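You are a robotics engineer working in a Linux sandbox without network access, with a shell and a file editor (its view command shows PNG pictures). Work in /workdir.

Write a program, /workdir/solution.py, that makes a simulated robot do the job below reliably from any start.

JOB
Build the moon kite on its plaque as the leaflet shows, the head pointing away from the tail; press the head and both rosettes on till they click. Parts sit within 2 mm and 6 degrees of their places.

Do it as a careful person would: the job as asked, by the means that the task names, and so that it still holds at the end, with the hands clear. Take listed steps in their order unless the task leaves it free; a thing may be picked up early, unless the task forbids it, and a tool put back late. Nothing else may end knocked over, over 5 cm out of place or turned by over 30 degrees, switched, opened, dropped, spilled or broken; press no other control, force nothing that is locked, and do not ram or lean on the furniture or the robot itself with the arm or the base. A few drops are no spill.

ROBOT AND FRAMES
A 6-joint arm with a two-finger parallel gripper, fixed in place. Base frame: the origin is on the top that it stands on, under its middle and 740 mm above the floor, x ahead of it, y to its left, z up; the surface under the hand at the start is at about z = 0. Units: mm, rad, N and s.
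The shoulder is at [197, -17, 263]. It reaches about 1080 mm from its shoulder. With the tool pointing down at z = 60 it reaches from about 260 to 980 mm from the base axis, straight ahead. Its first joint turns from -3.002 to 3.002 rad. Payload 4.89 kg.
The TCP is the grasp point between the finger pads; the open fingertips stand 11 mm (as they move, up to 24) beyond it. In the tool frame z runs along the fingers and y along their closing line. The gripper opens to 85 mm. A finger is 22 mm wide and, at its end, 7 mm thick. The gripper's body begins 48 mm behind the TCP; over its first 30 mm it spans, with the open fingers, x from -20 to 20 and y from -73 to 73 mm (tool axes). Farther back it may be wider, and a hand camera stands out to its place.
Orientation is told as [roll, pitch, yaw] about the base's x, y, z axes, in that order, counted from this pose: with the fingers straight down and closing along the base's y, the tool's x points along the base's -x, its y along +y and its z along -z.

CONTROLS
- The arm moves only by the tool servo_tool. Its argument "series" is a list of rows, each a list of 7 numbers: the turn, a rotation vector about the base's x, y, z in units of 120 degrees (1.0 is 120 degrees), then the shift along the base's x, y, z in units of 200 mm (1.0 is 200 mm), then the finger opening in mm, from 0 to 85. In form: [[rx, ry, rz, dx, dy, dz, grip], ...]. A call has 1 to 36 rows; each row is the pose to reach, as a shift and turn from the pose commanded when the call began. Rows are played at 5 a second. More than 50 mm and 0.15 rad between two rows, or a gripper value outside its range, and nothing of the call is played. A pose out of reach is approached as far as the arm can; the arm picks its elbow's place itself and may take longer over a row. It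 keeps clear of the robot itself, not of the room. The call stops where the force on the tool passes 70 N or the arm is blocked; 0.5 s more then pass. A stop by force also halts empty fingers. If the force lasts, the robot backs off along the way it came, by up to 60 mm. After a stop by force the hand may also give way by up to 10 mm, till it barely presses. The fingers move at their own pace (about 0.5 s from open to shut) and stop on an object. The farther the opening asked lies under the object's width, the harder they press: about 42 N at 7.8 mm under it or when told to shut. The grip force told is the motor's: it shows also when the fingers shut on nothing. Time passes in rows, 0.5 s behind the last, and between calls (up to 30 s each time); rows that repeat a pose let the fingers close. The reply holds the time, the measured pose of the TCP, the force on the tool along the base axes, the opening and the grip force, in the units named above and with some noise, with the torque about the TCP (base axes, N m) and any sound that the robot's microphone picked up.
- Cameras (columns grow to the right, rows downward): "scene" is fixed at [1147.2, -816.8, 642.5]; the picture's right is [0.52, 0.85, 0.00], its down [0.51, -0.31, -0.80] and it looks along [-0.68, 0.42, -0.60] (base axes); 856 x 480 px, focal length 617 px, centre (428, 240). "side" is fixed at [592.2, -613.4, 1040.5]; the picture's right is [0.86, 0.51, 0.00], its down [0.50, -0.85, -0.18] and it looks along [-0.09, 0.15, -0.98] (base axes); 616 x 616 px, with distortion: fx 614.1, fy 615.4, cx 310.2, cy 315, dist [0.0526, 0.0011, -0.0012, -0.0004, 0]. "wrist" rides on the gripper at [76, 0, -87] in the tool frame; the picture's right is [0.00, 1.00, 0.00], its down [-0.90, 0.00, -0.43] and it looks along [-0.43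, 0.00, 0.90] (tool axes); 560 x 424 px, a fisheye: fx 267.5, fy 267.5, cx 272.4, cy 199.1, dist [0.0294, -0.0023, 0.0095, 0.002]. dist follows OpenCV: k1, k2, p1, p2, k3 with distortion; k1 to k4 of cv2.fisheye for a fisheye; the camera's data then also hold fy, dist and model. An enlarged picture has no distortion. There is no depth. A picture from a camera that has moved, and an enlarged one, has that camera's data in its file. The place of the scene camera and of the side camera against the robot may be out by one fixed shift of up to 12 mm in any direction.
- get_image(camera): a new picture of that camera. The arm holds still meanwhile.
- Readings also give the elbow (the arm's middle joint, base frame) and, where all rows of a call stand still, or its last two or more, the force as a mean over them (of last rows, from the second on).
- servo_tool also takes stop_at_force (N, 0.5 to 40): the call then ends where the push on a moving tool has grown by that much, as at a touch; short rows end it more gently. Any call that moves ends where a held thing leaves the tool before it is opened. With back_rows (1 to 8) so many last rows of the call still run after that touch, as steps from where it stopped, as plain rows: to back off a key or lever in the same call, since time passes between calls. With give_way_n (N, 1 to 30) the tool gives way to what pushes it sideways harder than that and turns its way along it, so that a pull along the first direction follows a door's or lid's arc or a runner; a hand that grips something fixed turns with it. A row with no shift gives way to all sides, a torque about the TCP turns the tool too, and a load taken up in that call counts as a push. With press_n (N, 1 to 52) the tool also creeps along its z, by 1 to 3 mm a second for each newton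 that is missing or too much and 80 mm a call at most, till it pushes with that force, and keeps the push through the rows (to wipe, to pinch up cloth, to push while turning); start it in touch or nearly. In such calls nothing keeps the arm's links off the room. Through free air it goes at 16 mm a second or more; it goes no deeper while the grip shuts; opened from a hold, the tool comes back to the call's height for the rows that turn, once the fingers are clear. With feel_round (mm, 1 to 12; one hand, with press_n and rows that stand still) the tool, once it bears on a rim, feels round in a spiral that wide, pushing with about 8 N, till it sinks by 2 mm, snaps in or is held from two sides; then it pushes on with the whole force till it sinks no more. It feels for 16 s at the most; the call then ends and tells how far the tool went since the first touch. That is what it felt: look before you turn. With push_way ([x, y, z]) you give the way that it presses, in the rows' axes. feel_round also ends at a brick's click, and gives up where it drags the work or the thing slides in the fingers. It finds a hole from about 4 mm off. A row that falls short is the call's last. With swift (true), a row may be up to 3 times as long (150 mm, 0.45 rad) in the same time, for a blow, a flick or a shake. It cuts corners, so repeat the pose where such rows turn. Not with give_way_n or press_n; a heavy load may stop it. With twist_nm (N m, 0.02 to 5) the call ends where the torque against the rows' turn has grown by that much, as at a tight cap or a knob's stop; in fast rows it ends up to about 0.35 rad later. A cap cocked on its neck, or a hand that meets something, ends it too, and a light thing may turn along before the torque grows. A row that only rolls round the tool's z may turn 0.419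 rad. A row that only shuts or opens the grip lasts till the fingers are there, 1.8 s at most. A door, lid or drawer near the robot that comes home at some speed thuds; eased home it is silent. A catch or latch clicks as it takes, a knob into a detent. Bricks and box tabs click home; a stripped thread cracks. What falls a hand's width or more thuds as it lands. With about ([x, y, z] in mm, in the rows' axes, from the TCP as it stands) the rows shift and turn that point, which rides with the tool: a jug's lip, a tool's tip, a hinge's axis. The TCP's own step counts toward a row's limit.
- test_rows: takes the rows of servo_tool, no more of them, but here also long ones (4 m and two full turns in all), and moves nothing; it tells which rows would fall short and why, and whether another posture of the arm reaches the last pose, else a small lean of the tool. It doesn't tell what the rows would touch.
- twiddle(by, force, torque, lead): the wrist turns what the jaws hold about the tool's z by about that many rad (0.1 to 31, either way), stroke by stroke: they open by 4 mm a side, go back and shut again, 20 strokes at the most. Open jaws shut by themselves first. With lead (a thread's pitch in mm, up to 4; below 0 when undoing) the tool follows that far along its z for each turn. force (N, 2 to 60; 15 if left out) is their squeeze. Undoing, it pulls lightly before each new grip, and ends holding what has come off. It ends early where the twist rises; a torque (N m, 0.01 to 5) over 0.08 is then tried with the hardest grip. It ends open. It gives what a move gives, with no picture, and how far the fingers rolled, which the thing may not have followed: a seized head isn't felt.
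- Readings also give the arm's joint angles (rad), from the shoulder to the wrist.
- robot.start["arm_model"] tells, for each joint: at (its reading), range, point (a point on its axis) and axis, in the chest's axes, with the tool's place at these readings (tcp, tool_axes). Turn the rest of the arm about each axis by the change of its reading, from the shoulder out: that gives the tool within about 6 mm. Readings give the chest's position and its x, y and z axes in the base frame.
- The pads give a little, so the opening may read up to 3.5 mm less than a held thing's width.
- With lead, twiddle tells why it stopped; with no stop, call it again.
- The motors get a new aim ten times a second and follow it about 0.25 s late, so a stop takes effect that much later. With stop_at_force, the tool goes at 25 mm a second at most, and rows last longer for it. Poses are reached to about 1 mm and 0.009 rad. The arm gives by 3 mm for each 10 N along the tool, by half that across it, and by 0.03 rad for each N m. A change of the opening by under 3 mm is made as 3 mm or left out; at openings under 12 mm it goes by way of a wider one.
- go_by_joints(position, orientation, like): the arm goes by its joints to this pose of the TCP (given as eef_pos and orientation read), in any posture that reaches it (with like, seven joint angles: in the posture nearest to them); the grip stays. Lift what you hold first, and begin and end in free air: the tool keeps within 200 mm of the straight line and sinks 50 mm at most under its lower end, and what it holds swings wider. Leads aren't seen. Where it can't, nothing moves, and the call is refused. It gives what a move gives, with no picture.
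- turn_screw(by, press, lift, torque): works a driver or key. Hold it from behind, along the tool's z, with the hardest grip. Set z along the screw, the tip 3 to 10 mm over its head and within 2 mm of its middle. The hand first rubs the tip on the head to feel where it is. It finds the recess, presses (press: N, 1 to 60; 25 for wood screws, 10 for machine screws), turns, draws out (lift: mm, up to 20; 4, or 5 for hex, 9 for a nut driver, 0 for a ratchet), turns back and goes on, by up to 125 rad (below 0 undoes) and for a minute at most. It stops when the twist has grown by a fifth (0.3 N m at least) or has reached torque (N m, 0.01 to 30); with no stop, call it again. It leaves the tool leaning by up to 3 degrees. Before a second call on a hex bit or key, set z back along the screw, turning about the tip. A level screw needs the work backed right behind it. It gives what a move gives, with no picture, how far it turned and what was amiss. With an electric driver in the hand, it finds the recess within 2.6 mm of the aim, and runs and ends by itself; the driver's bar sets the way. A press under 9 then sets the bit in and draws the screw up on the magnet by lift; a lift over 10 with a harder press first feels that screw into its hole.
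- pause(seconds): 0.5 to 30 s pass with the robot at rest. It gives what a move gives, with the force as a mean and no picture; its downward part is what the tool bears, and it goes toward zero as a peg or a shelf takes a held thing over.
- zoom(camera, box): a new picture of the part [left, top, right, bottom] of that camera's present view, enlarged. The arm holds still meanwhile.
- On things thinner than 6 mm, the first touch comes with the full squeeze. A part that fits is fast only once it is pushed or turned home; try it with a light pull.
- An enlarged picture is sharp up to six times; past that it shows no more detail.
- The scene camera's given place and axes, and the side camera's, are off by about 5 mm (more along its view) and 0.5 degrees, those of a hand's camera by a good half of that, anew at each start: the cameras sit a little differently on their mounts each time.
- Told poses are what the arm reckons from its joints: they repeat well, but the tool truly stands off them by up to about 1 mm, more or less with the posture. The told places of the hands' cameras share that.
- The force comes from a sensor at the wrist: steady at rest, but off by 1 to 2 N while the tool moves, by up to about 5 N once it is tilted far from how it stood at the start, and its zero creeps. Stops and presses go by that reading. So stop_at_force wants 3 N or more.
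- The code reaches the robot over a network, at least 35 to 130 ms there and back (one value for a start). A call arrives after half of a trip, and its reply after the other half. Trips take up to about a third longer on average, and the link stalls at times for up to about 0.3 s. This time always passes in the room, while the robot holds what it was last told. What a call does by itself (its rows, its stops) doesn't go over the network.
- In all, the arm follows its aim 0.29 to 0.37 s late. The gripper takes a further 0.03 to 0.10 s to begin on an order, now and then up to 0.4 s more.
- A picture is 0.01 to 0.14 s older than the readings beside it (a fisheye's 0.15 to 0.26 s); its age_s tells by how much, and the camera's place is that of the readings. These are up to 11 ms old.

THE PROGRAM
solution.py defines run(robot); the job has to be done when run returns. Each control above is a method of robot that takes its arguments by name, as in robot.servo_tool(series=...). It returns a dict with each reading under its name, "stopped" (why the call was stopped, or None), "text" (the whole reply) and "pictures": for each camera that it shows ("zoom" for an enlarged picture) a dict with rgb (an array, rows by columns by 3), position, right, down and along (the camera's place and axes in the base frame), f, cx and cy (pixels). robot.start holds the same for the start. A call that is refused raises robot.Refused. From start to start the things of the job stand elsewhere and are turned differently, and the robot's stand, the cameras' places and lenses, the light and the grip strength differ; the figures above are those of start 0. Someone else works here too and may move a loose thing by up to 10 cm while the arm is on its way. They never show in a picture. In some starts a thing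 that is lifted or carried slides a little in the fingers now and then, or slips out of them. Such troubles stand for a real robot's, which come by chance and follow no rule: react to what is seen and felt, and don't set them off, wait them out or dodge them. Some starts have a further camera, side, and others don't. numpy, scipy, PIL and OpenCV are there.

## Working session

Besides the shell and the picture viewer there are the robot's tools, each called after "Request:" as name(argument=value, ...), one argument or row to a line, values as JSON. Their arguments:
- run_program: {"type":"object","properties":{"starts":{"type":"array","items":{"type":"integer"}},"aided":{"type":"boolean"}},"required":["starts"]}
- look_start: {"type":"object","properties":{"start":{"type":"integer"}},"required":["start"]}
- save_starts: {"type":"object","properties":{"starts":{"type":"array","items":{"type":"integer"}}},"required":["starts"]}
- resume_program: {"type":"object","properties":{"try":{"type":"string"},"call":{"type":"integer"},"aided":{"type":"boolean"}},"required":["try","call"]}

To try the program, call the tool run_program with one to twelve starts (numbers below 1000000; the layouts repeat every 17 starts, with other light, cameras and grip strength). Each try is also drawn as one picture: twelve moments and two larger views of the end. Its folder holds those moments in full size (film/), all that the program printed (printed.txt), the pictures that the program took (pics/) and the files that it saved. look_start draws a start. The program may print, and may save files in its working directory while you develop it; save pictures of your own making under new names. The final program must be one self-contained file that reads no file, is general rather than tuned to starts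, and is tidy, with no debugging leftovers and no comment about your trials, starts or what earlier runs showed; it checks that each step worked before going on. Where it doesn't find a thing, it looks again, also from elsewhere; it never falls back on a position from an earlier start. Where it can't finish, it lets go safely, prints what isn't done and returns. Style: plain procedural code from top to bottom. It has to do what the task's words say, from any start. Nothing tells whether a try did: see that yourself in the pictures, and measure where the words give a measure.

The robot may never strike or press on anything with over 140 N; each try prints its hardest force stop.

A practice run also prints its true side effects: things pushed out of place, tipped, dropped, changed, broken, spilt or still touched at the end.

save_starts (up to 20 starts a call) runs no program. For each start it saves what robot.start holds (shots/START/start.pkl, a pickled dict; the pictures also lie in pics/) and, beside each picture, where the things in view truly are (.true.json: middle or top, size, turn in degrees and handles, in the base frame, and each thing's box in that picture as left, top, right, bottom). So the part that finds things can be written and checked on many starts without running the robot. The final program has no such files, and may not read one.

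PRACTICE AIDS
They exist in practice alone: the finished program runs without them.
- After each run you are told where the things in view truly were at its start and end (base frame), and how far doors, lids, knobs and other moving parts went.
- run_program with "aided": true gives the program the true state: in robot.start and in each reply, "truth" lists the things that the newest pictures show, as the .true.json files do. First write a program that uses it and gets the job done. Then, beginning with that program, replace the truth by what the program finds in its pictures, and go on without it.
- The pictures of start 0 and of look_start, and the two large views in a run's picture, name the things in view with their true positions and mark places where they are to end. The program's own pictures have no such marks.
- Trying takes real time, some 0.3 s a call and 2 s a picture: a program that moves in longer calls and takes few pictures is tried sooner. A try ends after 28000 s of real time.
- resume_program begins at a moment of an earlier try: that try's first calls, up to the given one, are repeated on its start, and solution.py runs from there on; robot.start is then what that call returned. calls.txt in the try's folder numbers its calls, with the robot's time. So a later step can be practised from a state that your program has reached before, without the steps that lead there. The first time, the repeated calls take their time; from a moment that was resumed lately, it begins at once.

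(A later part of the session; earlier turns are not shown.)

View /workdir/v/scenes0.png

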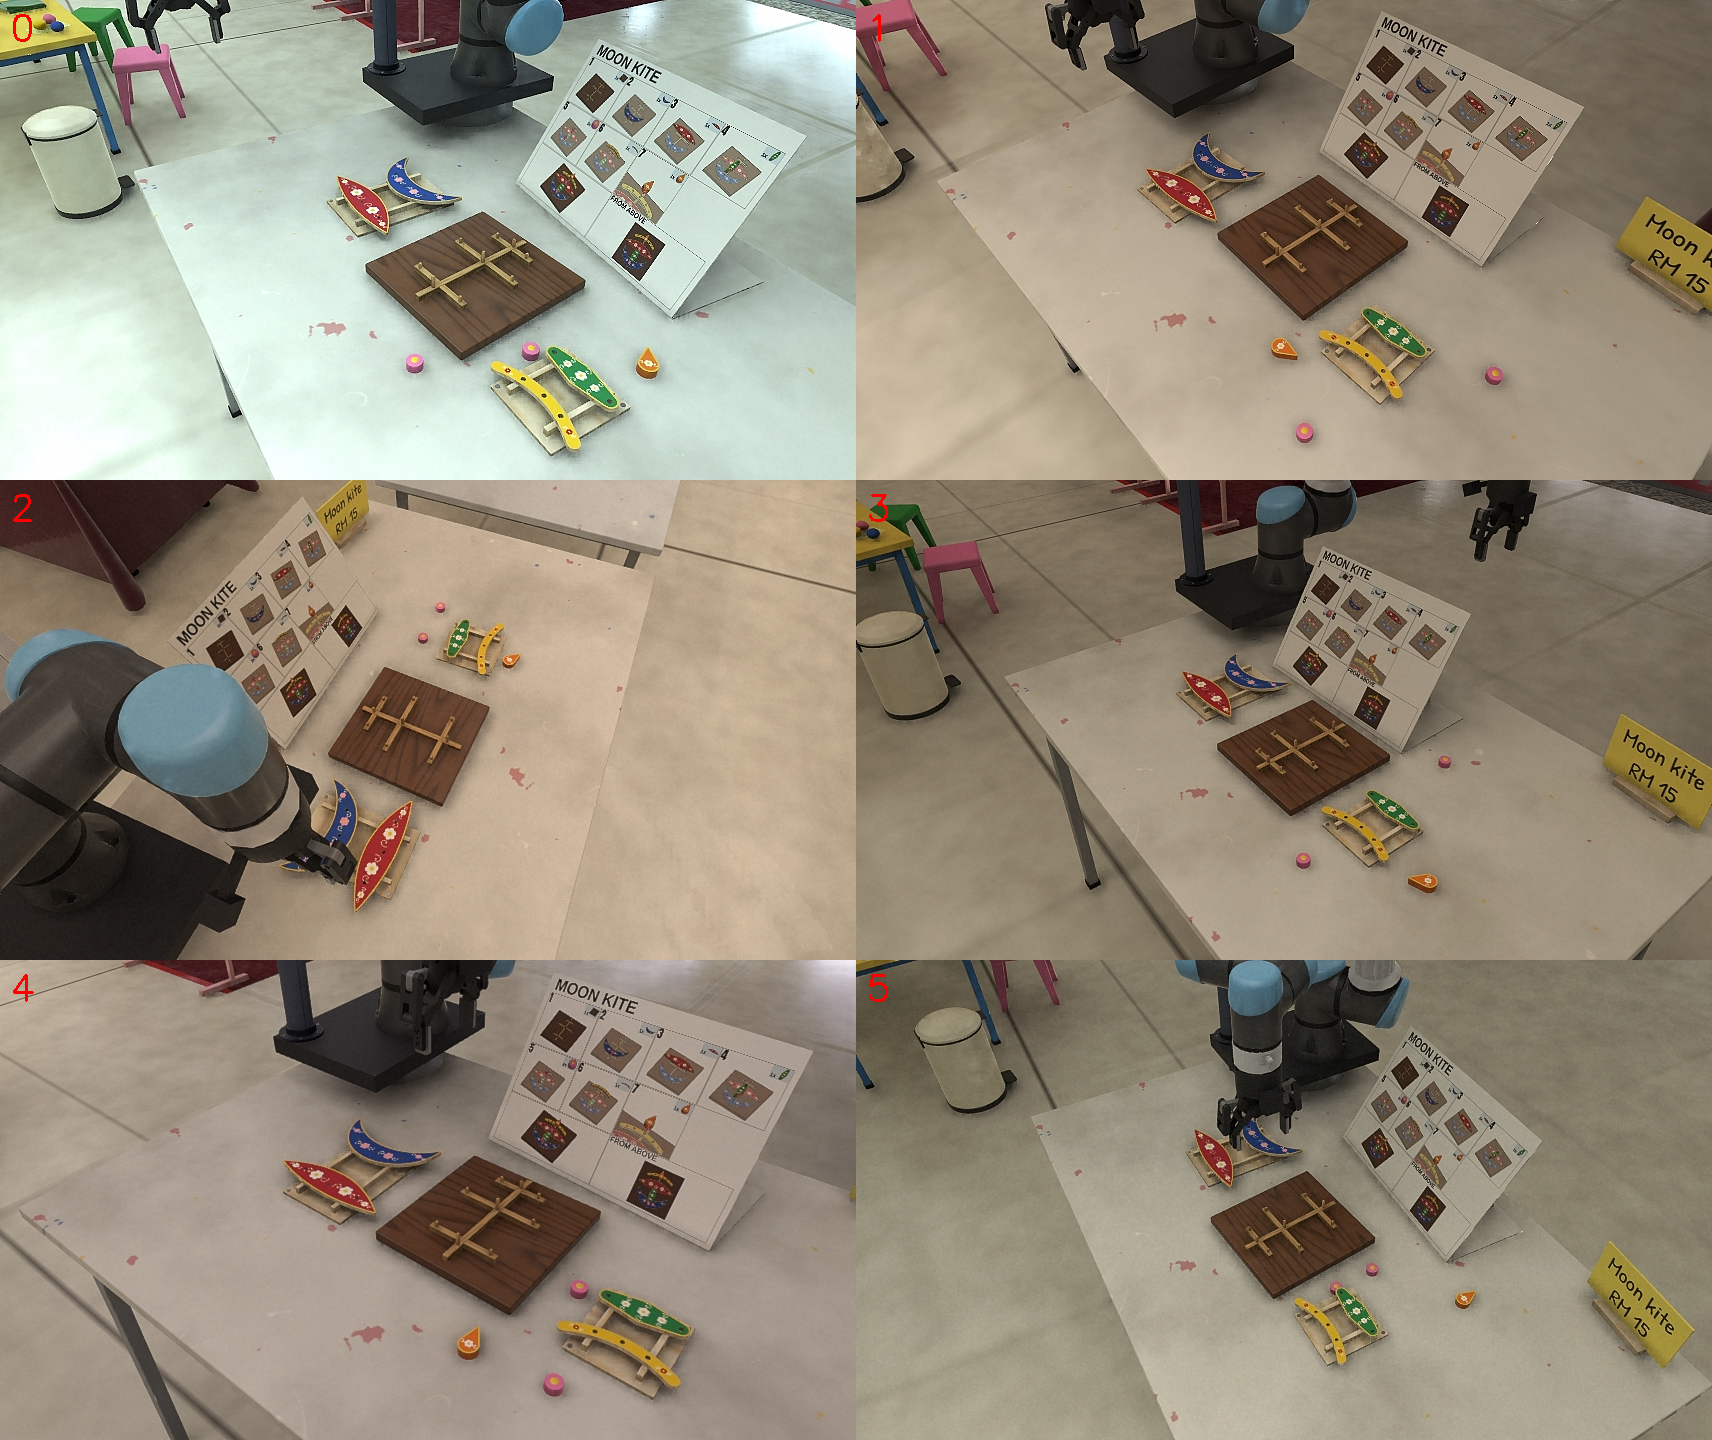

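View /workdir/v/scenes1.png

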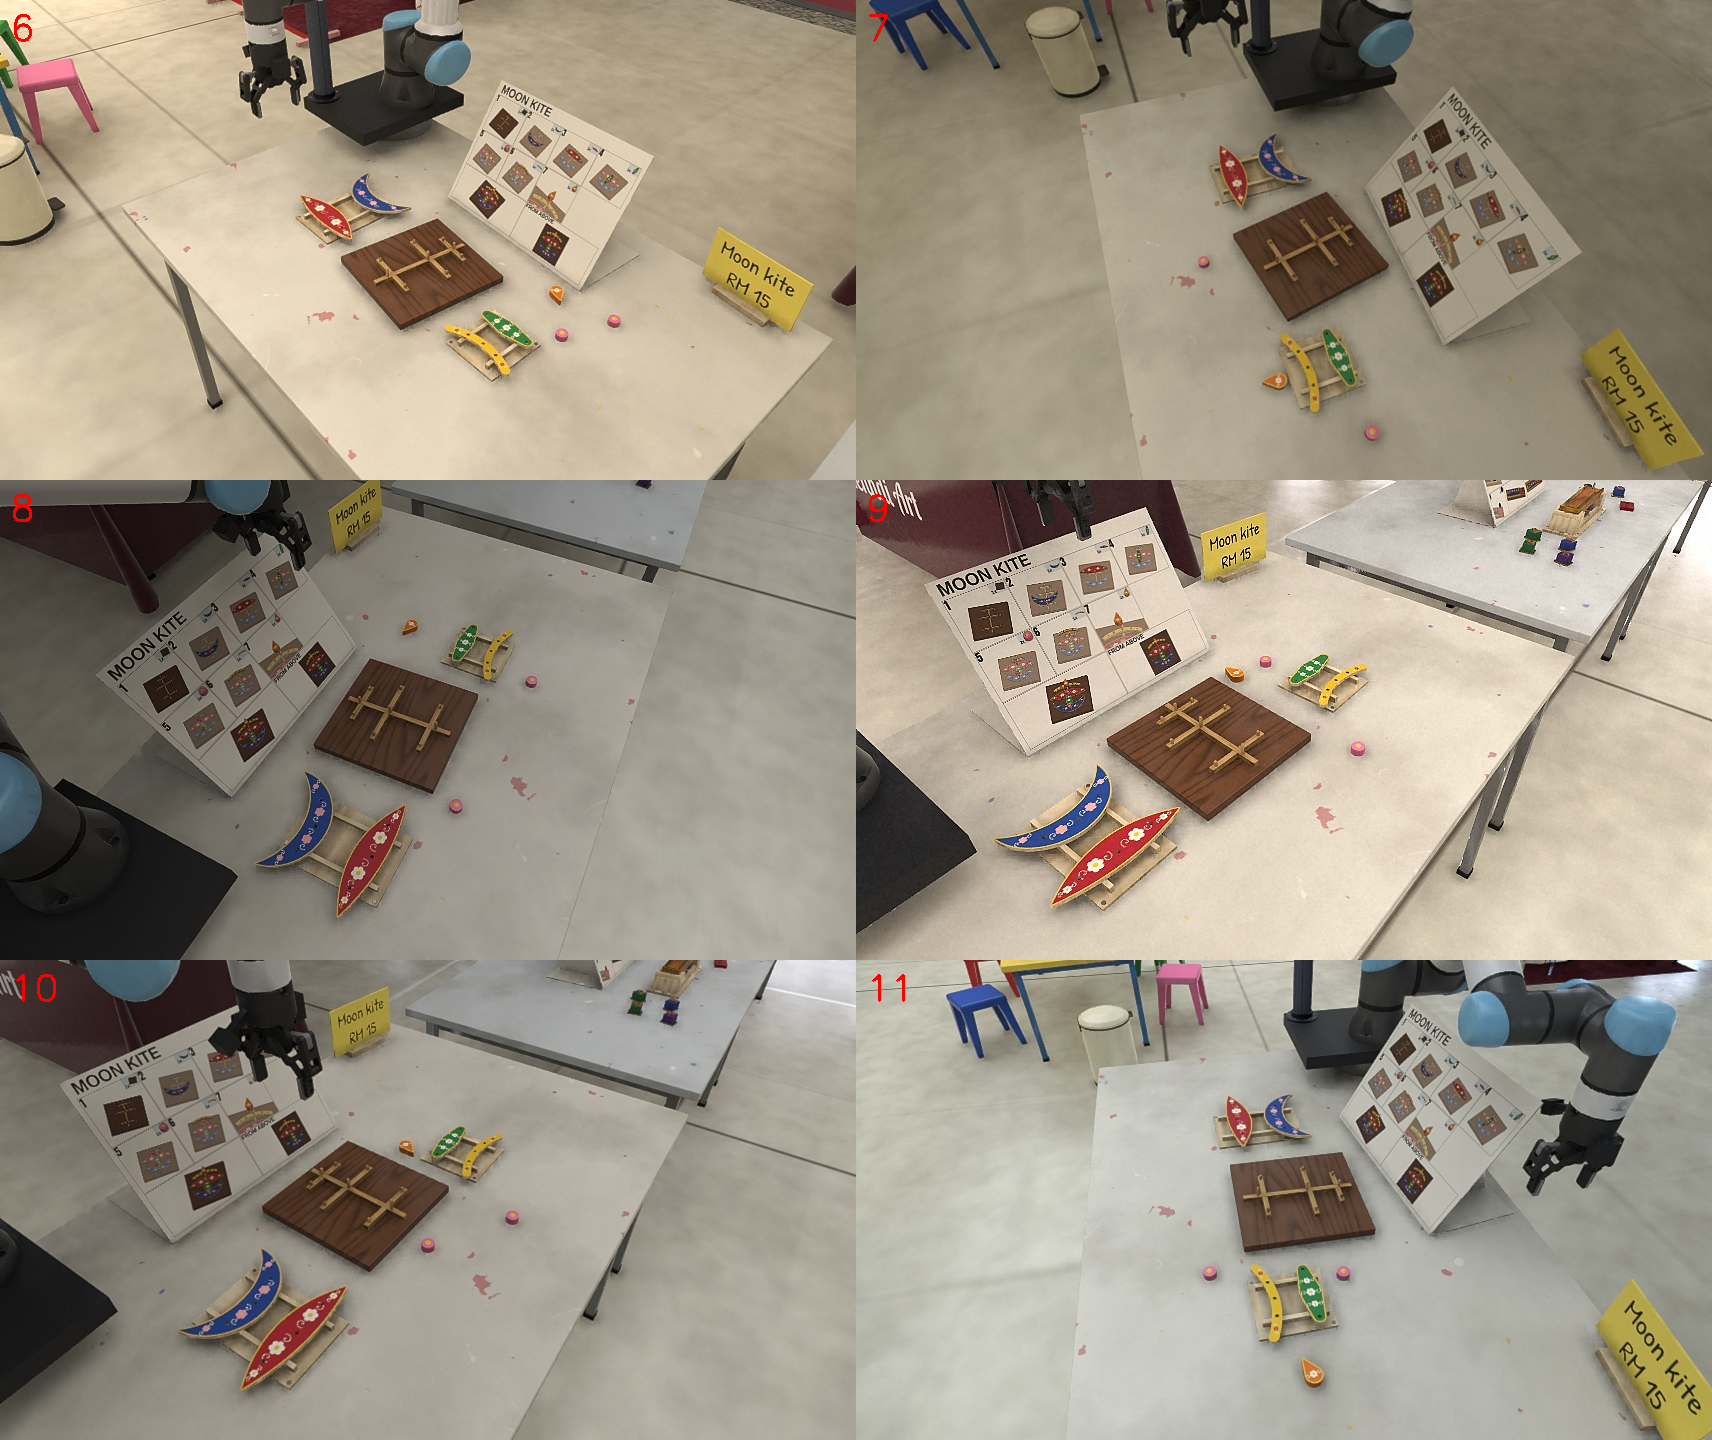

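View /workdir/v/scenes2.png

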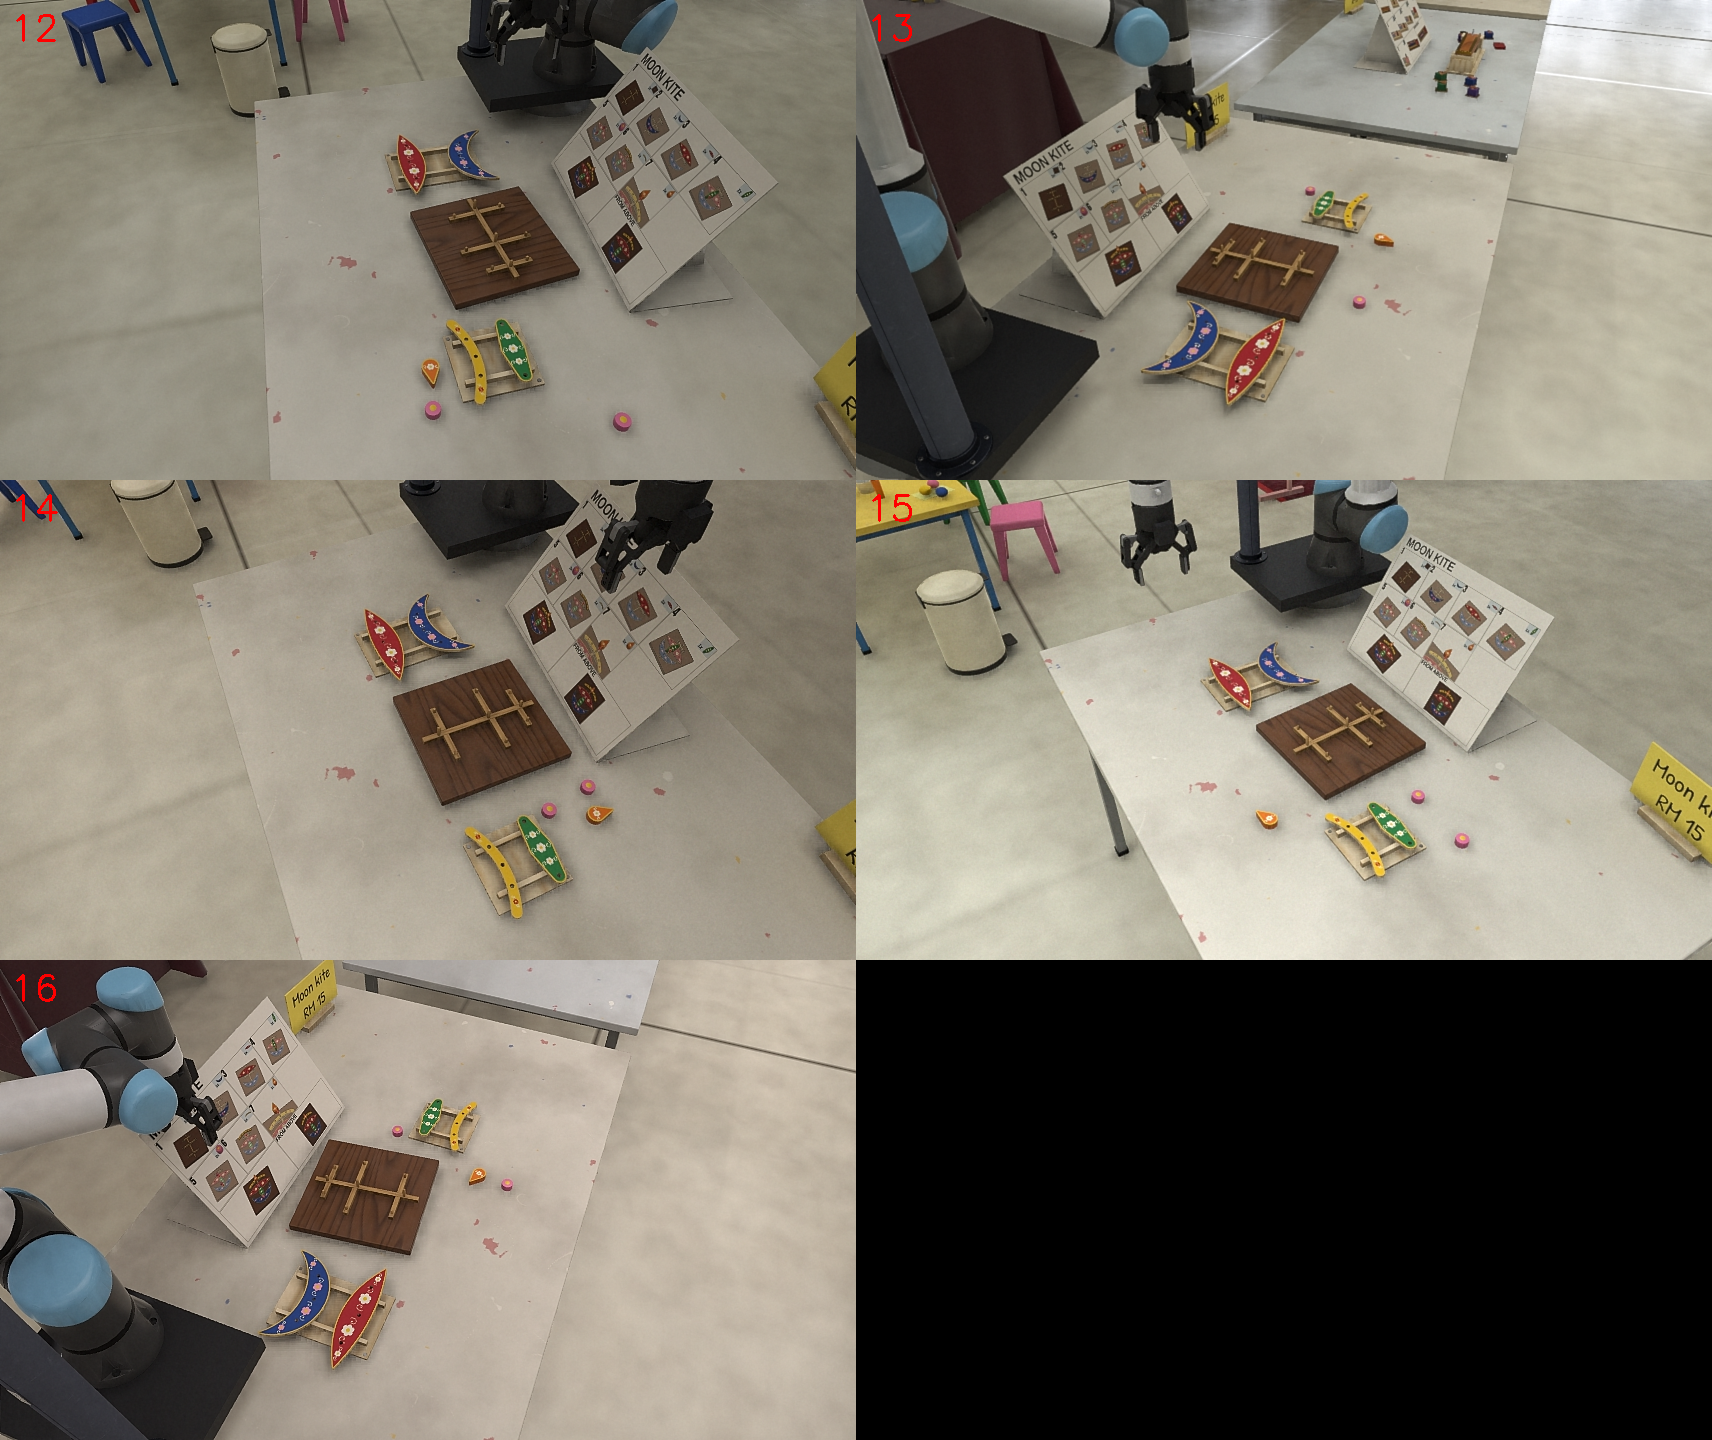

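```bash
cd /workdir && cat > dev/base.py <<'EOF'
import numpy as np, pickle, time
from scipy.spatial.transform import Rotation as Rot
R0=np.diag([-1.,1.,-1.])
class Arm:
    def __init__(s,robot):
        s.r=robot; s.last=robot.start
        s.p=np.array(robot.start['eef_pos'],float); s.R=Rot.from_euler('xyz',robot.start['orientation']); s.g=85.
    def move(s,p=None,yaw=None,g=None,R=None,step=40,hold=1,**kw):
        p=s.p if p is None else np.array(p,float)
        if R is None: R=s.R if yaw is None else Rot.from_euler('z',yaw)
        g=s.g if g is None else g
        rv=(R*s.R.inv()).as_rotvec(); d=p-s.p
        n=int(max(1,np.ceil(np.linalg.norm(d)/step),np.ceil(np.linalg.norm(rv)/0.14)))
        rows=[list(rv*k/n/np.radians(120))+list(d*k/n/200)+[g] for k in range(1,n+1)]
        rows+= [rows[-1]]*hold
        s.last=s.r.servo_tool(series=[[float(x) for x in r] for r in rows],**kw)
        s.p=p;s.R=R;s.g=g
        return s.last
EOF
cat dev/base.py > solution.py; cat >> solution.py <<'EOF'
def run(robot):
    a=Arm(robot); out={}
    def keep(n,r):
        out[n]={k:v for k,v in r.items()}
        print(n,r['text'],list(r.get('pictures',{}).keys()))
    keep('z1',robot.zoom(camera='scene',box=[510,30,810,320]))
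    keep('z2',robot.zoom(camera='scene',box=[550,60,690,180]))
    keep('z3',robot.zoom(camera='scene',box=[530,140,690,290]))
    keep('z4',robot.zoom(camera='scene',box=[650,90,790,210]))
    keep('z5',robot.zoom(camera='scene',box=[400,215,545,320]))
    keep('m',a.move([520,-360,200]))
    keep('w1',robot.get_image(camera='wrist'))
    keep('m',a.move([540,-360,110]))
    keep('w2',robot.get_image(camera='wrist'))
    keep('w2z',robot.zoom(camera='wrist',box=[130,60,420,280]))
    keep('m',a.move([290,-360,110]))
    keep('w3',robot.get_image(camera='wrist'))
    keep('w3z',robot.zoom(camera='wrist',box=[130,60,420,280]))
    keep('m',a.move([800,-400,110]))
    keep('w4',robot.get_image(camera='wrist'))
    keep('w4z',robot.zoom(camera='wrist',box=[130,60,420,280]))
    pickle.dump(out,open('out.pkl','wb'))
EOF
```

```text
(no output)
```

Request:
run_program(
  starts=[0],
  aided=true,
)

```text
start 0: the program ran to its end; ended at 12 s after 16 calls; force stops 0; side effects: none; picture: runs/003_start0/film.png
truly, at the start (base frame, mm): kite plaque middle [543.0, -360.0, 26.0], turned 6.0 degrees; crescent tail middle [272.0, -309.0, 21.0], turned 3.0 degrees; kite wing middle [280.0, -416.0, 21.0], turned -2.0 degrees; humming bow middle [790.0, -437.0, 21.0], turned 2.0 degrees; waist piece middle [790.0, -367.0, 21.0], turned 92.0 degrees; rosette middle [712.0, -383.0, 7.0], turned 16.0 degrees; rosette middle [648.0, -530.0, 7.0], turned 32.0 degrees; kite head middle [810.0, -262.0, 7.0], turned 44.0 degrees
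truly, at the end (base frame, mm): kite plaque middle [543.0, -360.0, 26.0], turned 6.0 degrees; crescent tail middle [272.0, -309.0, 21.0], turned 3.0 degrees; kite wing middle [280.0, -416.0, 21.0], turned -2.0 degrees; humming bow middle [790.0, -437.0, 21.0], turned 2.0 degrees; waist piece middle [790.0, -367.0, 21.0], turned 92.0 degrees; rosette middle [712.0, -383.0, 7.0], turned 16.0 degrees; rosette middle [648.0, -530.0, 7.0], turned 32.0 degrees; kite head middle [810.0, -262.0, 7.0], turned 44.0 degrees; leaflet middle [567.0, -49.0, 133.0], turned -5.0 degrees
z1 1.66 times; it has an f, cx and cy of its own ['zoom']
z2 4.00 times; it has an f, cx and cy of its own ['zoom']
z3 3.20 times; it has an f, cx and cy of its own ['zoom']
z4 4.00 times; it has an f, cx and cy of its own ['zoom']
z5 4.57 times; it has an f, cx and cy of its own ['zoom']
m time_s: 4.0
eef_pos: [520.5, -359.5, 199.9]
orientation: [0.0, 0.0, 0.0]
ft_force: [-0.5, -0.5, 0.9]
torque: [0.06, -0.09, -0.02]
grip_width: 85.3
grip_force: 0.2
joint angles: [-0.894, 0.347, 0.0, 1.822, 2.169, 1.571, -0.894]
elbow: [155.9, -107.9, 663.0]
joints allow a turn about the tool's z of: [3.84, -2.094]
chest position: [0.0, 0.0, 262.9]
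chest axes: [[1.0, 0.0001, 0.0], [-0.0001, 1.0, 0.0], [0.0, 0.0, 1.0]] []
w1 taken ['wrist']
m time_s: 5.6
eef_pos: [540.2, -360.1, 109.7]
orientation: [0.0, 0.0, 0.0]
ft_force: [0.0, -0.2, 0.7]
torque: [0.01, -0.02, -0.01]
grip_width: 85.3
grip_force: 0.1
joint angles: [-0.869, 0.52, 0.0, 1.848, 2.368, 1.571, -0.869]
elbow: [201.9, -156.9, 632.1]
joints allow a turn about the tool's z of: [3.84, -2.094]
chest position: [0.0, 0.0, 262.9]
chest axes: [[1.0, 0.0, 0.0], [0.0, 1.0, 0.0], [0.0, 0.0, 1.0]] []
w2 taken ['wrist']
w2z 1.59 times; it has an f, cx and cy of its own ['zoom']
m time_s: 8.1
eef_pos: [290.3, -359.5, 109.8]
orientation: [0.0, -0.002, 0.0]
ft_force: [0.0, 0.4, 0.0]
torque: [-0.05, -0.01, -0.02]
grip_width: 85.3
grip_force: 0.1
joint angles: [-1.321, 0.209, 0.0, 2.347, 2.559, 1.569, -1.321]
elbow: [89.0, -84.1, 678.8]
joints allow a turn about the tool's z of: [4.363, -1.745]
chest position: [0.0, 0.0, 262.9]
chest axes: [[1.0, 0.0, 0.0], [0.0, 1.0, 0.0], [0.0, 0.0, 1.0]] []
w3 taken ['wrist']
w3z 1.59 times; it has an f, cx and cy of its own ['zoom']
m time_s: 11.8
eef_pos: [800.1, -399.9, 109.5]
orientation: [0.0, 0.0, 0.0]
ft_force: [-0.7, -0.3, 0.4]
torque: [0.04, -0.1, -0.01]
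grip_width: 85.3
grip_force: 0.1
joint angles: [-0.654, 1.019, 0.0, 0.899, 1.918, 1.571, -0.654]
elbow: [351.0, -214.8, 484.9]
joints allow a turn about the tool's z of: [3.665, -2.269]
chest position: [0.0, 0.0, 262.9]
chest axes: [[1.0, 0.0001, 0.0], [-0.0001, 1.0, 0.0], [0.0, 0.0, 1.0]] []
w4 taken ['wrist']
w4z 1.59 times; it has an f, cx and cy of its own ['zoom']
```

```bash
cd /workdir && ls -R runs/003_start0 && cat runs/003_start0/calls.txt | cut -c1-200 && for f in runs/003_start0/pics/*zoom*.json; do echo $f; cat $f; echo; done
```

```text
runs/003_start0:
calls.txt
film
film.png
out.pkl
pics
printed.txt
solution.py

runs/003_start0/film:
00_0s.png
01_0s.png
02_6s.png
03_6s.png
04_6s.png
05_6s.png
06_12s.png
07_12s.png
08_12s.png
09_12s.png
10_12s.png
11_12s.png

runs/003_start0/pics:
000_scene.json
000_scene.png
000_side.json
000_side.png
000_wrist.json
000_wrist.png
001_zoom.json
001_zoom.png
002_zoom.json
002_zoom.png
003_zoom.json
003_zoom.png
004_zoom.json
004_zoom.png
005_zoom.json
005_zoom.png
007_wrist.json
007_wrist.png
010_wrist.json
010_wrist.png
011_zoom.json
011_zoom.png
013_wrist.json
013_wrist.png
014_zoom.json
014_zoom.png
017_wrist.json
017_wrist.png
018_zoom.json
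018_zoom.png
1 0.1 s zoom
2 0.2 s zoom
3 0.3 s zoom
4 0.3 s zoom
5 0.4 s zoom
6 4.0 s servo_tool
7 4.0 s get_image
8 5.6 s servo_tool
9 5.6 s get_image
10 5.7 s zoom
11 8.1 s servo_tool
12 8.1 s get_image
13 8.2 s zoom
14 11.8 s servo_tool
15 11.8 s get_image
16 11.9 s zoom
runs/003_start0/pics/001_zoom.json
{"position": [1147.2, -816.8, 642.5], "right": [0.5238, 0.8518, 0.0], "down": [0.5076, -0.3121, -0.8031], "along": [-0.6841, 0.4207, -0.5958], "f": 1021.2, "cx": 147.6, "cy": 347.6, "age_s": 0.034}
runs/003_start0/pics/002_zoom.json
{"position": [1147.2, -816.8, 642.5], "right": [0.5238, 0.8518, 0.0], "down": [0.5076, -0.3121, -0.8031], "along": [-0.6841, 0.4207, -0.5958], "f": 2468.0, "cx": -340.0, "cy": 720.0, "age_s": 0.024}
runs/003_start0/pics/003_zoom.json
{"position": [1147.2, -816.8, 642.5], "right": [0.5238, 0.8518, 0.0], "down": [0.5076, -0.3121, -0.8031], "along": [-0.6841, 0.4207, -0.5958], "f": 1974.4, "cx": -154.4, "cy": 320.0, "age_s": 0.047}
runs/003_start0/pics/004_zoom.json
{"position": [1147.2, -816.8, 642.5], "right": [0.5238, 0.8518, 0.0], "down": [0.5076, -0.3121, -0.8031], "along": [-0.6841, 0.4207, -0.5958], "f": 2468.0, "cx": -740.0, "cy": 600.0, "age_s": 0.026}
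runs/003_start0/pics/005_zoom.json
{"position": [1147.2, -816.8, 642.5], "right": [0.5238, 0.8518, 0.0], "down": [0.5076, -0.3121, -0.8031], "along": [-0.6841, 0.4207, -0.5958], "f": 2820.6, "cx": 224.6, "cy": 114.3, "age_s": 0.039}
runs/003_start0/pics/011_zoom.json
{"position": [463.9, -359.6, 196.6], "right": [0.0001, 1.0, 0.0001], "down": [0.9019, -0.0001, 0.432], "along": [0.432, 0.0001, -0.9019], "f": 426.1, "cx": 273.7, "cy": 341.2, "age_s": 0.233}
runs/003_start0/pics/014_zoom.json
{"position": [213.8, -359.0, 197.1], "right": [-0.0002, 1.0, -0.0002], "down": [0.9017, 0.0003, 0.4324], "along": [0.4324, -0.0001, -0.9017], "f": 426.1, "cx": 273.7, "cy": 341.2, "age_s": 0.248}
runs/003_start0/pics/018_zoom.json
{"position": [723.6, -399.1, 196.9], "right": [-0.0001, 1.0, 0.0005], "down": [0.9021, -0.0001, 0.4316], "along": [0.4316, 0.0004, -0.9021], "f": 426.1, "cx": 273.7, "cy": 341.2, "age_s": 0.232}
```

View /workdir/runs/003_start0/film.png

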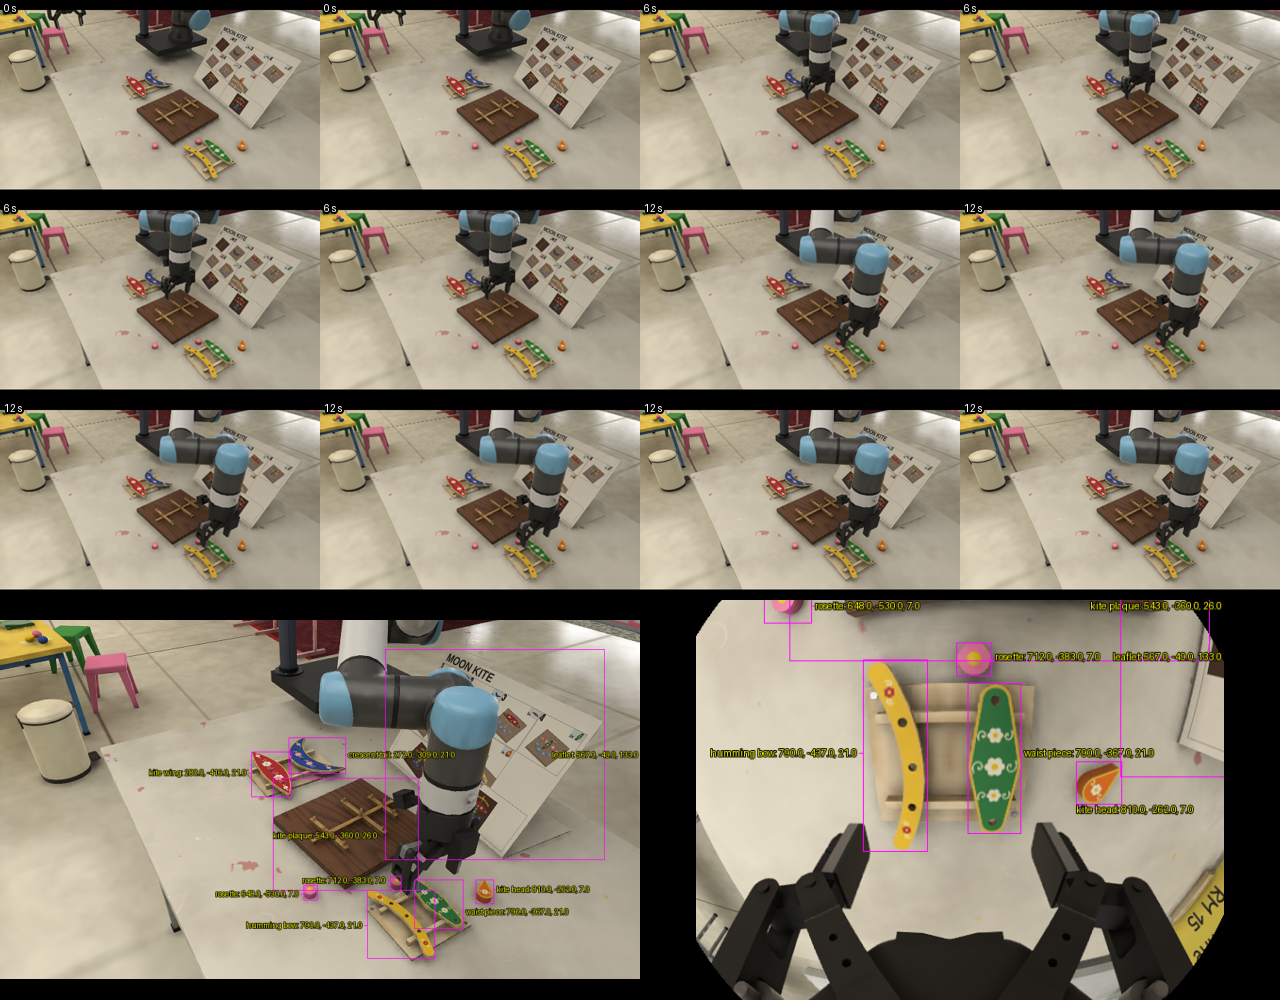

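```bash
cd /workdir && python3 -c "
import cv2, numpy as np
P='runs/003_start0/pics/'
a=[cv2.imread(P+f'00{i}_zoom.png') for i in (2,3,4,5)]
cv2.imwrite('v/a.png',np.vstack([np.hstack(a[:2]),np.hstack(a[2:])]))
a=[cv2.imread(P+f) for f in ('010_wrist.png','011_zoom.png','013_wrist.png','014_zoom.png','017_wrist.png','018_zoom.png')]
print([x.shape for x in a])
cv2.imwrite('v/b.png',np.vstack([np.hstack(a[0::2]),np.hstack(a[1::2])]))
"
```

```text
[(424, 560, 3), (560, 560, 3), (424, 560, 3), (560, 560, 3), (424, 560, 3), (560, 560, 3)]
```

View /workdir/v/a.png

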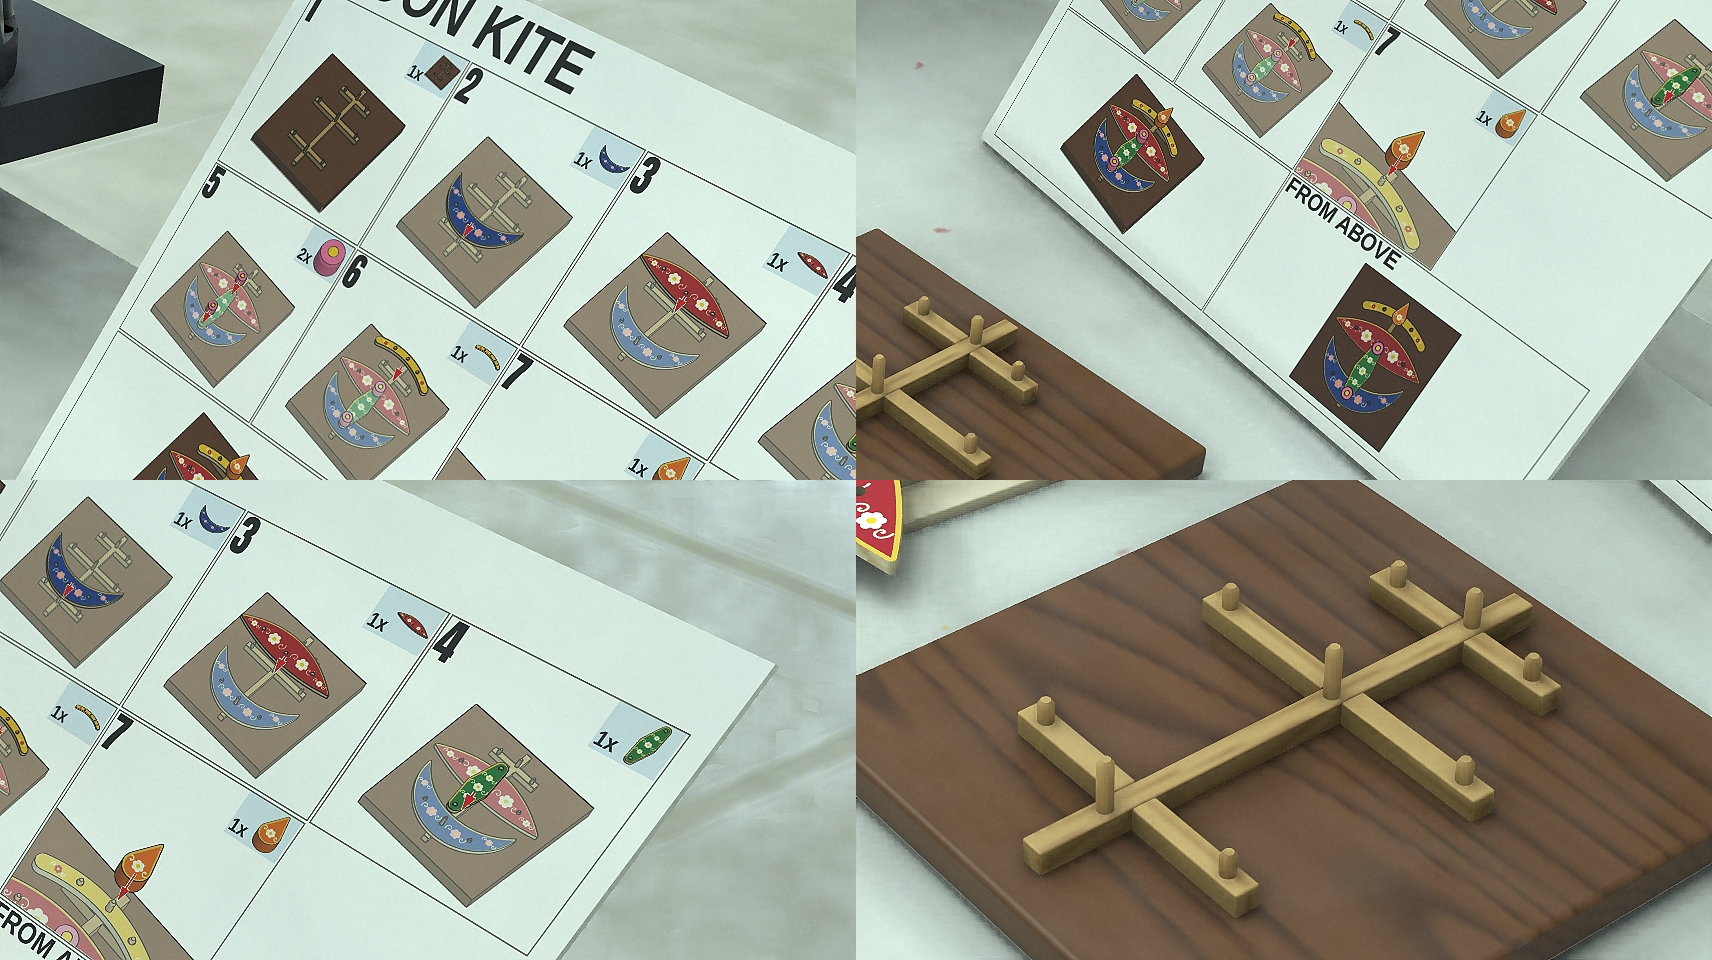

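View /workdir/v/b.png

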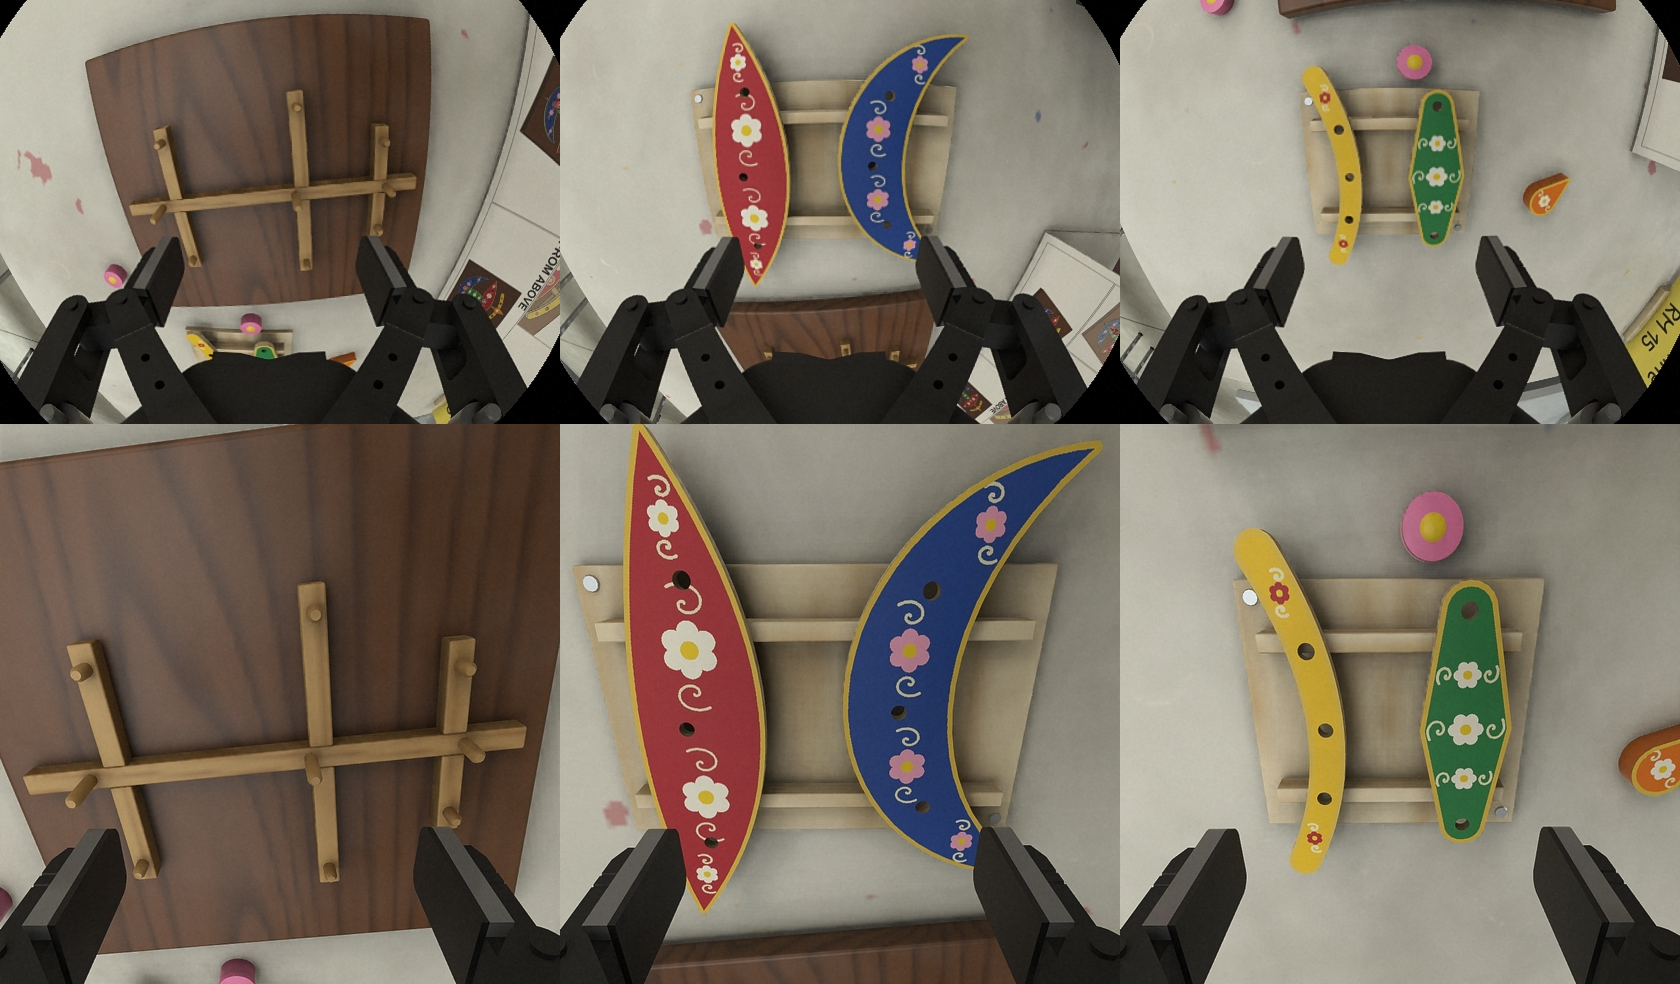

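```bash
cd /workdir && cat >> dev/base.py <<'EOF'
def fish_px(cam,xy):
    xy=np.atleast_2d(xy); r=np.hypot(xy[:,0],xy[:,1])+1e-9; t=np.arctan(r); k=cam['dist']
    td=t*(1+k[0]*t**2+k[1]*t**4+k[2]*t**6+k[3]*t**8)
    return np.c_[cam['cx']+cam['f']*td*xy[:,0]/r,cam['cy']+cam['fy']*td*xy[:,1]/r]
def zoom_at(robot,a,P,half):
    cam=robot.start['pictures']['wrist']
    Rt=a.R.as_matrix()@R0
    c=a.p+Rt@np.array([76.3,0.4,-87.2]); M=np.array([[0,1,0],[-.902,0,-.4317],[-.4317,0,.902]])@Rt.T
    q=M@(np.array(P,float)-c); u=fish_px(cam,q[:2]/q[2])[0]
    h=half/np.linalg.norm(q)*267.5
    box=[max(0,u[0]-h),max(0,u[1]-h),min(560,u[0]+h),min(424,u[1]+h)]
    return robot.zoom(camera='wrist',box=[int(round(b)) for b in box])
EOF
cat dev/base.py > solution.py; cat >> solution.py <<'EOF'
def run(robot):
    a=Arm(robot); out=[]
    def shot(n,P,half):
        r=zoom_at(robot,a,P,half)
        out.append((n,dict(a.last,pictures=None),r['pictures']['zoom']))
    a.move([450,-400,250])
    C=np.array([543,-360,30.])
    def pl(x,y,z=30):
        c,s=np.cos(np.radians(6)),np.sin(np.radians(6)); return np.array([543+c*x-s*y,-360+s*x+c*y,z])
    for yaw in (0,-90,-180,90):
        y=np.radians(yaw+6); d=np.array([np.cos(y),np.sin(y),0])
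        if yaw==90:
            a.move(yaw=-1.5);a.move(yaw=0)
        a.move(C+d*10+[0,0,110],yaw=y,hold=3)
        shot('plaque',C,120)
        for k in (-70,25,85):
            shot('plaque',pl(0,k),65)
    a.move(yaw=0)
    for nm,P in (('tail',[272,-320,24.]),('wing',[280,-416,24.]),('bow',[790,-432,24.]),('waist',[790,-367,24.]),('head',[810,-262,14.]),('rosette',[648,-530,14.])):
        P=np.array(P)
        small=nm in('head','rosette')
        for yaw in (0,-90,-180):
            y=np.radians(yaw); d=np.array([np.cos(y),np.sin(y),0])
            if yaw==0:
                a.move(a.p*[1,1,0]+[0,0,140],yaw=-1.5 if a.R.magnitude()>2 else None)
                a.move(P+[0,0,110],yaw=0)
            a.move(P+d*(25 if small else 15)+[0,0,50 if small else 100],yaw=y,hold=3)
            shot(nm,P,28 if small else 95 if nm in('tail','wing') else 72)
    a.move(a.p+[0,0,60],yaw=-1.5)
    a.move([480,-580,80],yaw=0)
    for g in (85,70,55,40,28,16,0):
        a.move([480,-580,34],g=g,hold=5)
        r=a.move([480,-580,0],step=1,hold=0,stop_at_force=4)
        r2=robot.pause(seconds=0.5)
        print(g,r['stopped'],r2['eef_pos'],r2['ft_force'],r2['grip_width'])
        r3=robot.servo_tool(series=[[0,0,0,0,0,0.1,g]]*3)
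        print('   ',r3['eef_pos'])
        a.p=np.array(r3['eef_pos'])
        if g in (85,28): print(r['text'])
    pickle.dump(out,open('out.pkl','wb'))
EOF
```

```text
(no output)
```

Request:
run_program(
  starts=[0],
)

```text
start 0: the program ran to its end; ended at 186 s after 102 calls; force stops 0; side effects: none; picture: runs/004_start0/film.png
truly, at the start (base frame, mm): kite plaque middle [543.0, -360.0, 26.0], turned 6.0 degrees; crescent tail middle [272.0, -309.0, 21.0], turned 3.0 degrees; kite wing middle [280.0, -416.0, 21.0], turned -2.0 degrees; humming bow middle [790.0, -437.0, 21.0], turned 2.0 degrees; waist piece middle [790.0, -367.0, 21.0], turned 92.0 degrees; rosette middle [712.0, -383.0, 7.0], turned 16.0 degrees; rosette middle [648.0, -530.0, 7.0], turned 32.0 degrees; kite head middle [810.0, -262.0, 7.0], turned 44.0 degrees
truly, at the end (base frame, mm): kite plaque middle [543.0, -360.0, 26.0], turned 6.0 degrees; crescent tail middle [272.0, -309.0, 21.0], turned 3.0 degrees; kite wing middle [280.0, -416.0, 21.0], turned -2.0 degrees; humming bow middle [790.0, -437.0, 21.0], turned 2.0 degrees; waist piece middle [790.0, -367.0, 21.0], turned 92.0 degrees; rosette middle [712.0, -383.0, 7.0], turned 16.0 degrees; rosette middle [648.0, -530.0, 7.0], turned 32.0 degrees; kite head middle [810.0, -262.0, 7.0], turned 44.0 degrees
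 0.8, 1.7] 85.3
    [479.8, -580.2, 31.1]
time_s: 134.6
eef_pos: [480.0, -580.5, 11.4]
orientation: [0.0, 0.0, -0.002]
ft_force: [0.2, 0.5, 1.5]
torque: [-0.04, 0.03, -0.01]
grip_width: 85.3
grip_force: 0.2
joint angles: [-1.133, 0.885, 0.0, 1.478, 2.363, 1.573, -1.129]
elbow: [206.2, -295.1, 532.0]
joints allow a turn about the tool's z of: [4.189, -1.92]
chest position: [0.0, 0.0, 262.9]
chest axes: [[1.0, 0.0, 0.0], [0.0, 1.0, 0.0], [0.0, 0.0, 1.0]]
stopped in row 27: the force on the tool changed by as much as was asked; the commanded pose now lies on the row's line, as far along as the tool got
70 stopped in row 21: the force on the tool changed by as much as was asked; the commanded pose now lies on the row's line, as far along as the tool got [480.3, -580.3, 16.6] [0.2, 0.3, 1.1] 69.9
    [479.9, -580.1, 36.6]
55 stopped in row 18: the force on the tool changed by as much as was asked; the commanded pose now lies on the row's line, as far along as the tool got [480.6, -580.2, 20.5] [0.2, 0.4, 1.5] 55.1
    [480.1, -579.9, 40.6]
40 stopped in row 14: the force on the tool changed by as much as was asked; the commanded pose now lies on the row's line, as far along as the tool got [480.5, -580.5, 22.8] [0.5, -0.1, 1.3] 40.0
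    [479.7, -580.0, 43.1]
28 stopped in row 14: the force on the tool changed by as much as was asked; the commanded pose now lies on the row's line, as far along as the tool got [480.4, -579.9, 24.1] [0.2, 0.3, 1.1] 28.1
    [480.5, -579.8, 44.2]
time_s: 167.7
eef_pos: [480.4, -579.8, 24.1]
orientation: [0.0, 0.0, -0.002]
ft_force: [0.0, 0.4, 1.7]
torque: [-0.05, 0.0, 0.01]
grip_width: 28.1
grip_force: 0.0
joint angles: [-1.131, 0.862, 0.0, 1.478, 2.34, 1.571, -1.129]
elbow: [204.0, -289.1, 538.9]
joints allow a turn about the tool's z of: [4.189, -1.92]
chest position: [0.0, 0.0, 262.9]
chest axes: [[1.0, 0.0, 0.0], [0.0, 1.0, 0.0], [0.0, 0.0, 1.0]]
stopped in row 14: the force on the tool changed by as much as was asked; the commanded pose now lies on the row's line, as far along as the tool got
16 stopped in row 13: the force on the tool changed by as much as was asked; the commanded pose now lies on the row's line, as far along as the tool got [479.8, -579.8, 24.8] [0.5, 0.2, 1.4] 15.9
    [479.7, -579.8, 44.5]
0 stopped in row 14: the force on the tool changed by as much as was asked; the commanded pose now lies on the row's line, as far along as the tool got [480.6, -580.7, 24.0] [0.2, 0.3, 1.2] 0.0
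    [480.4, -580.2, 44.3]
```

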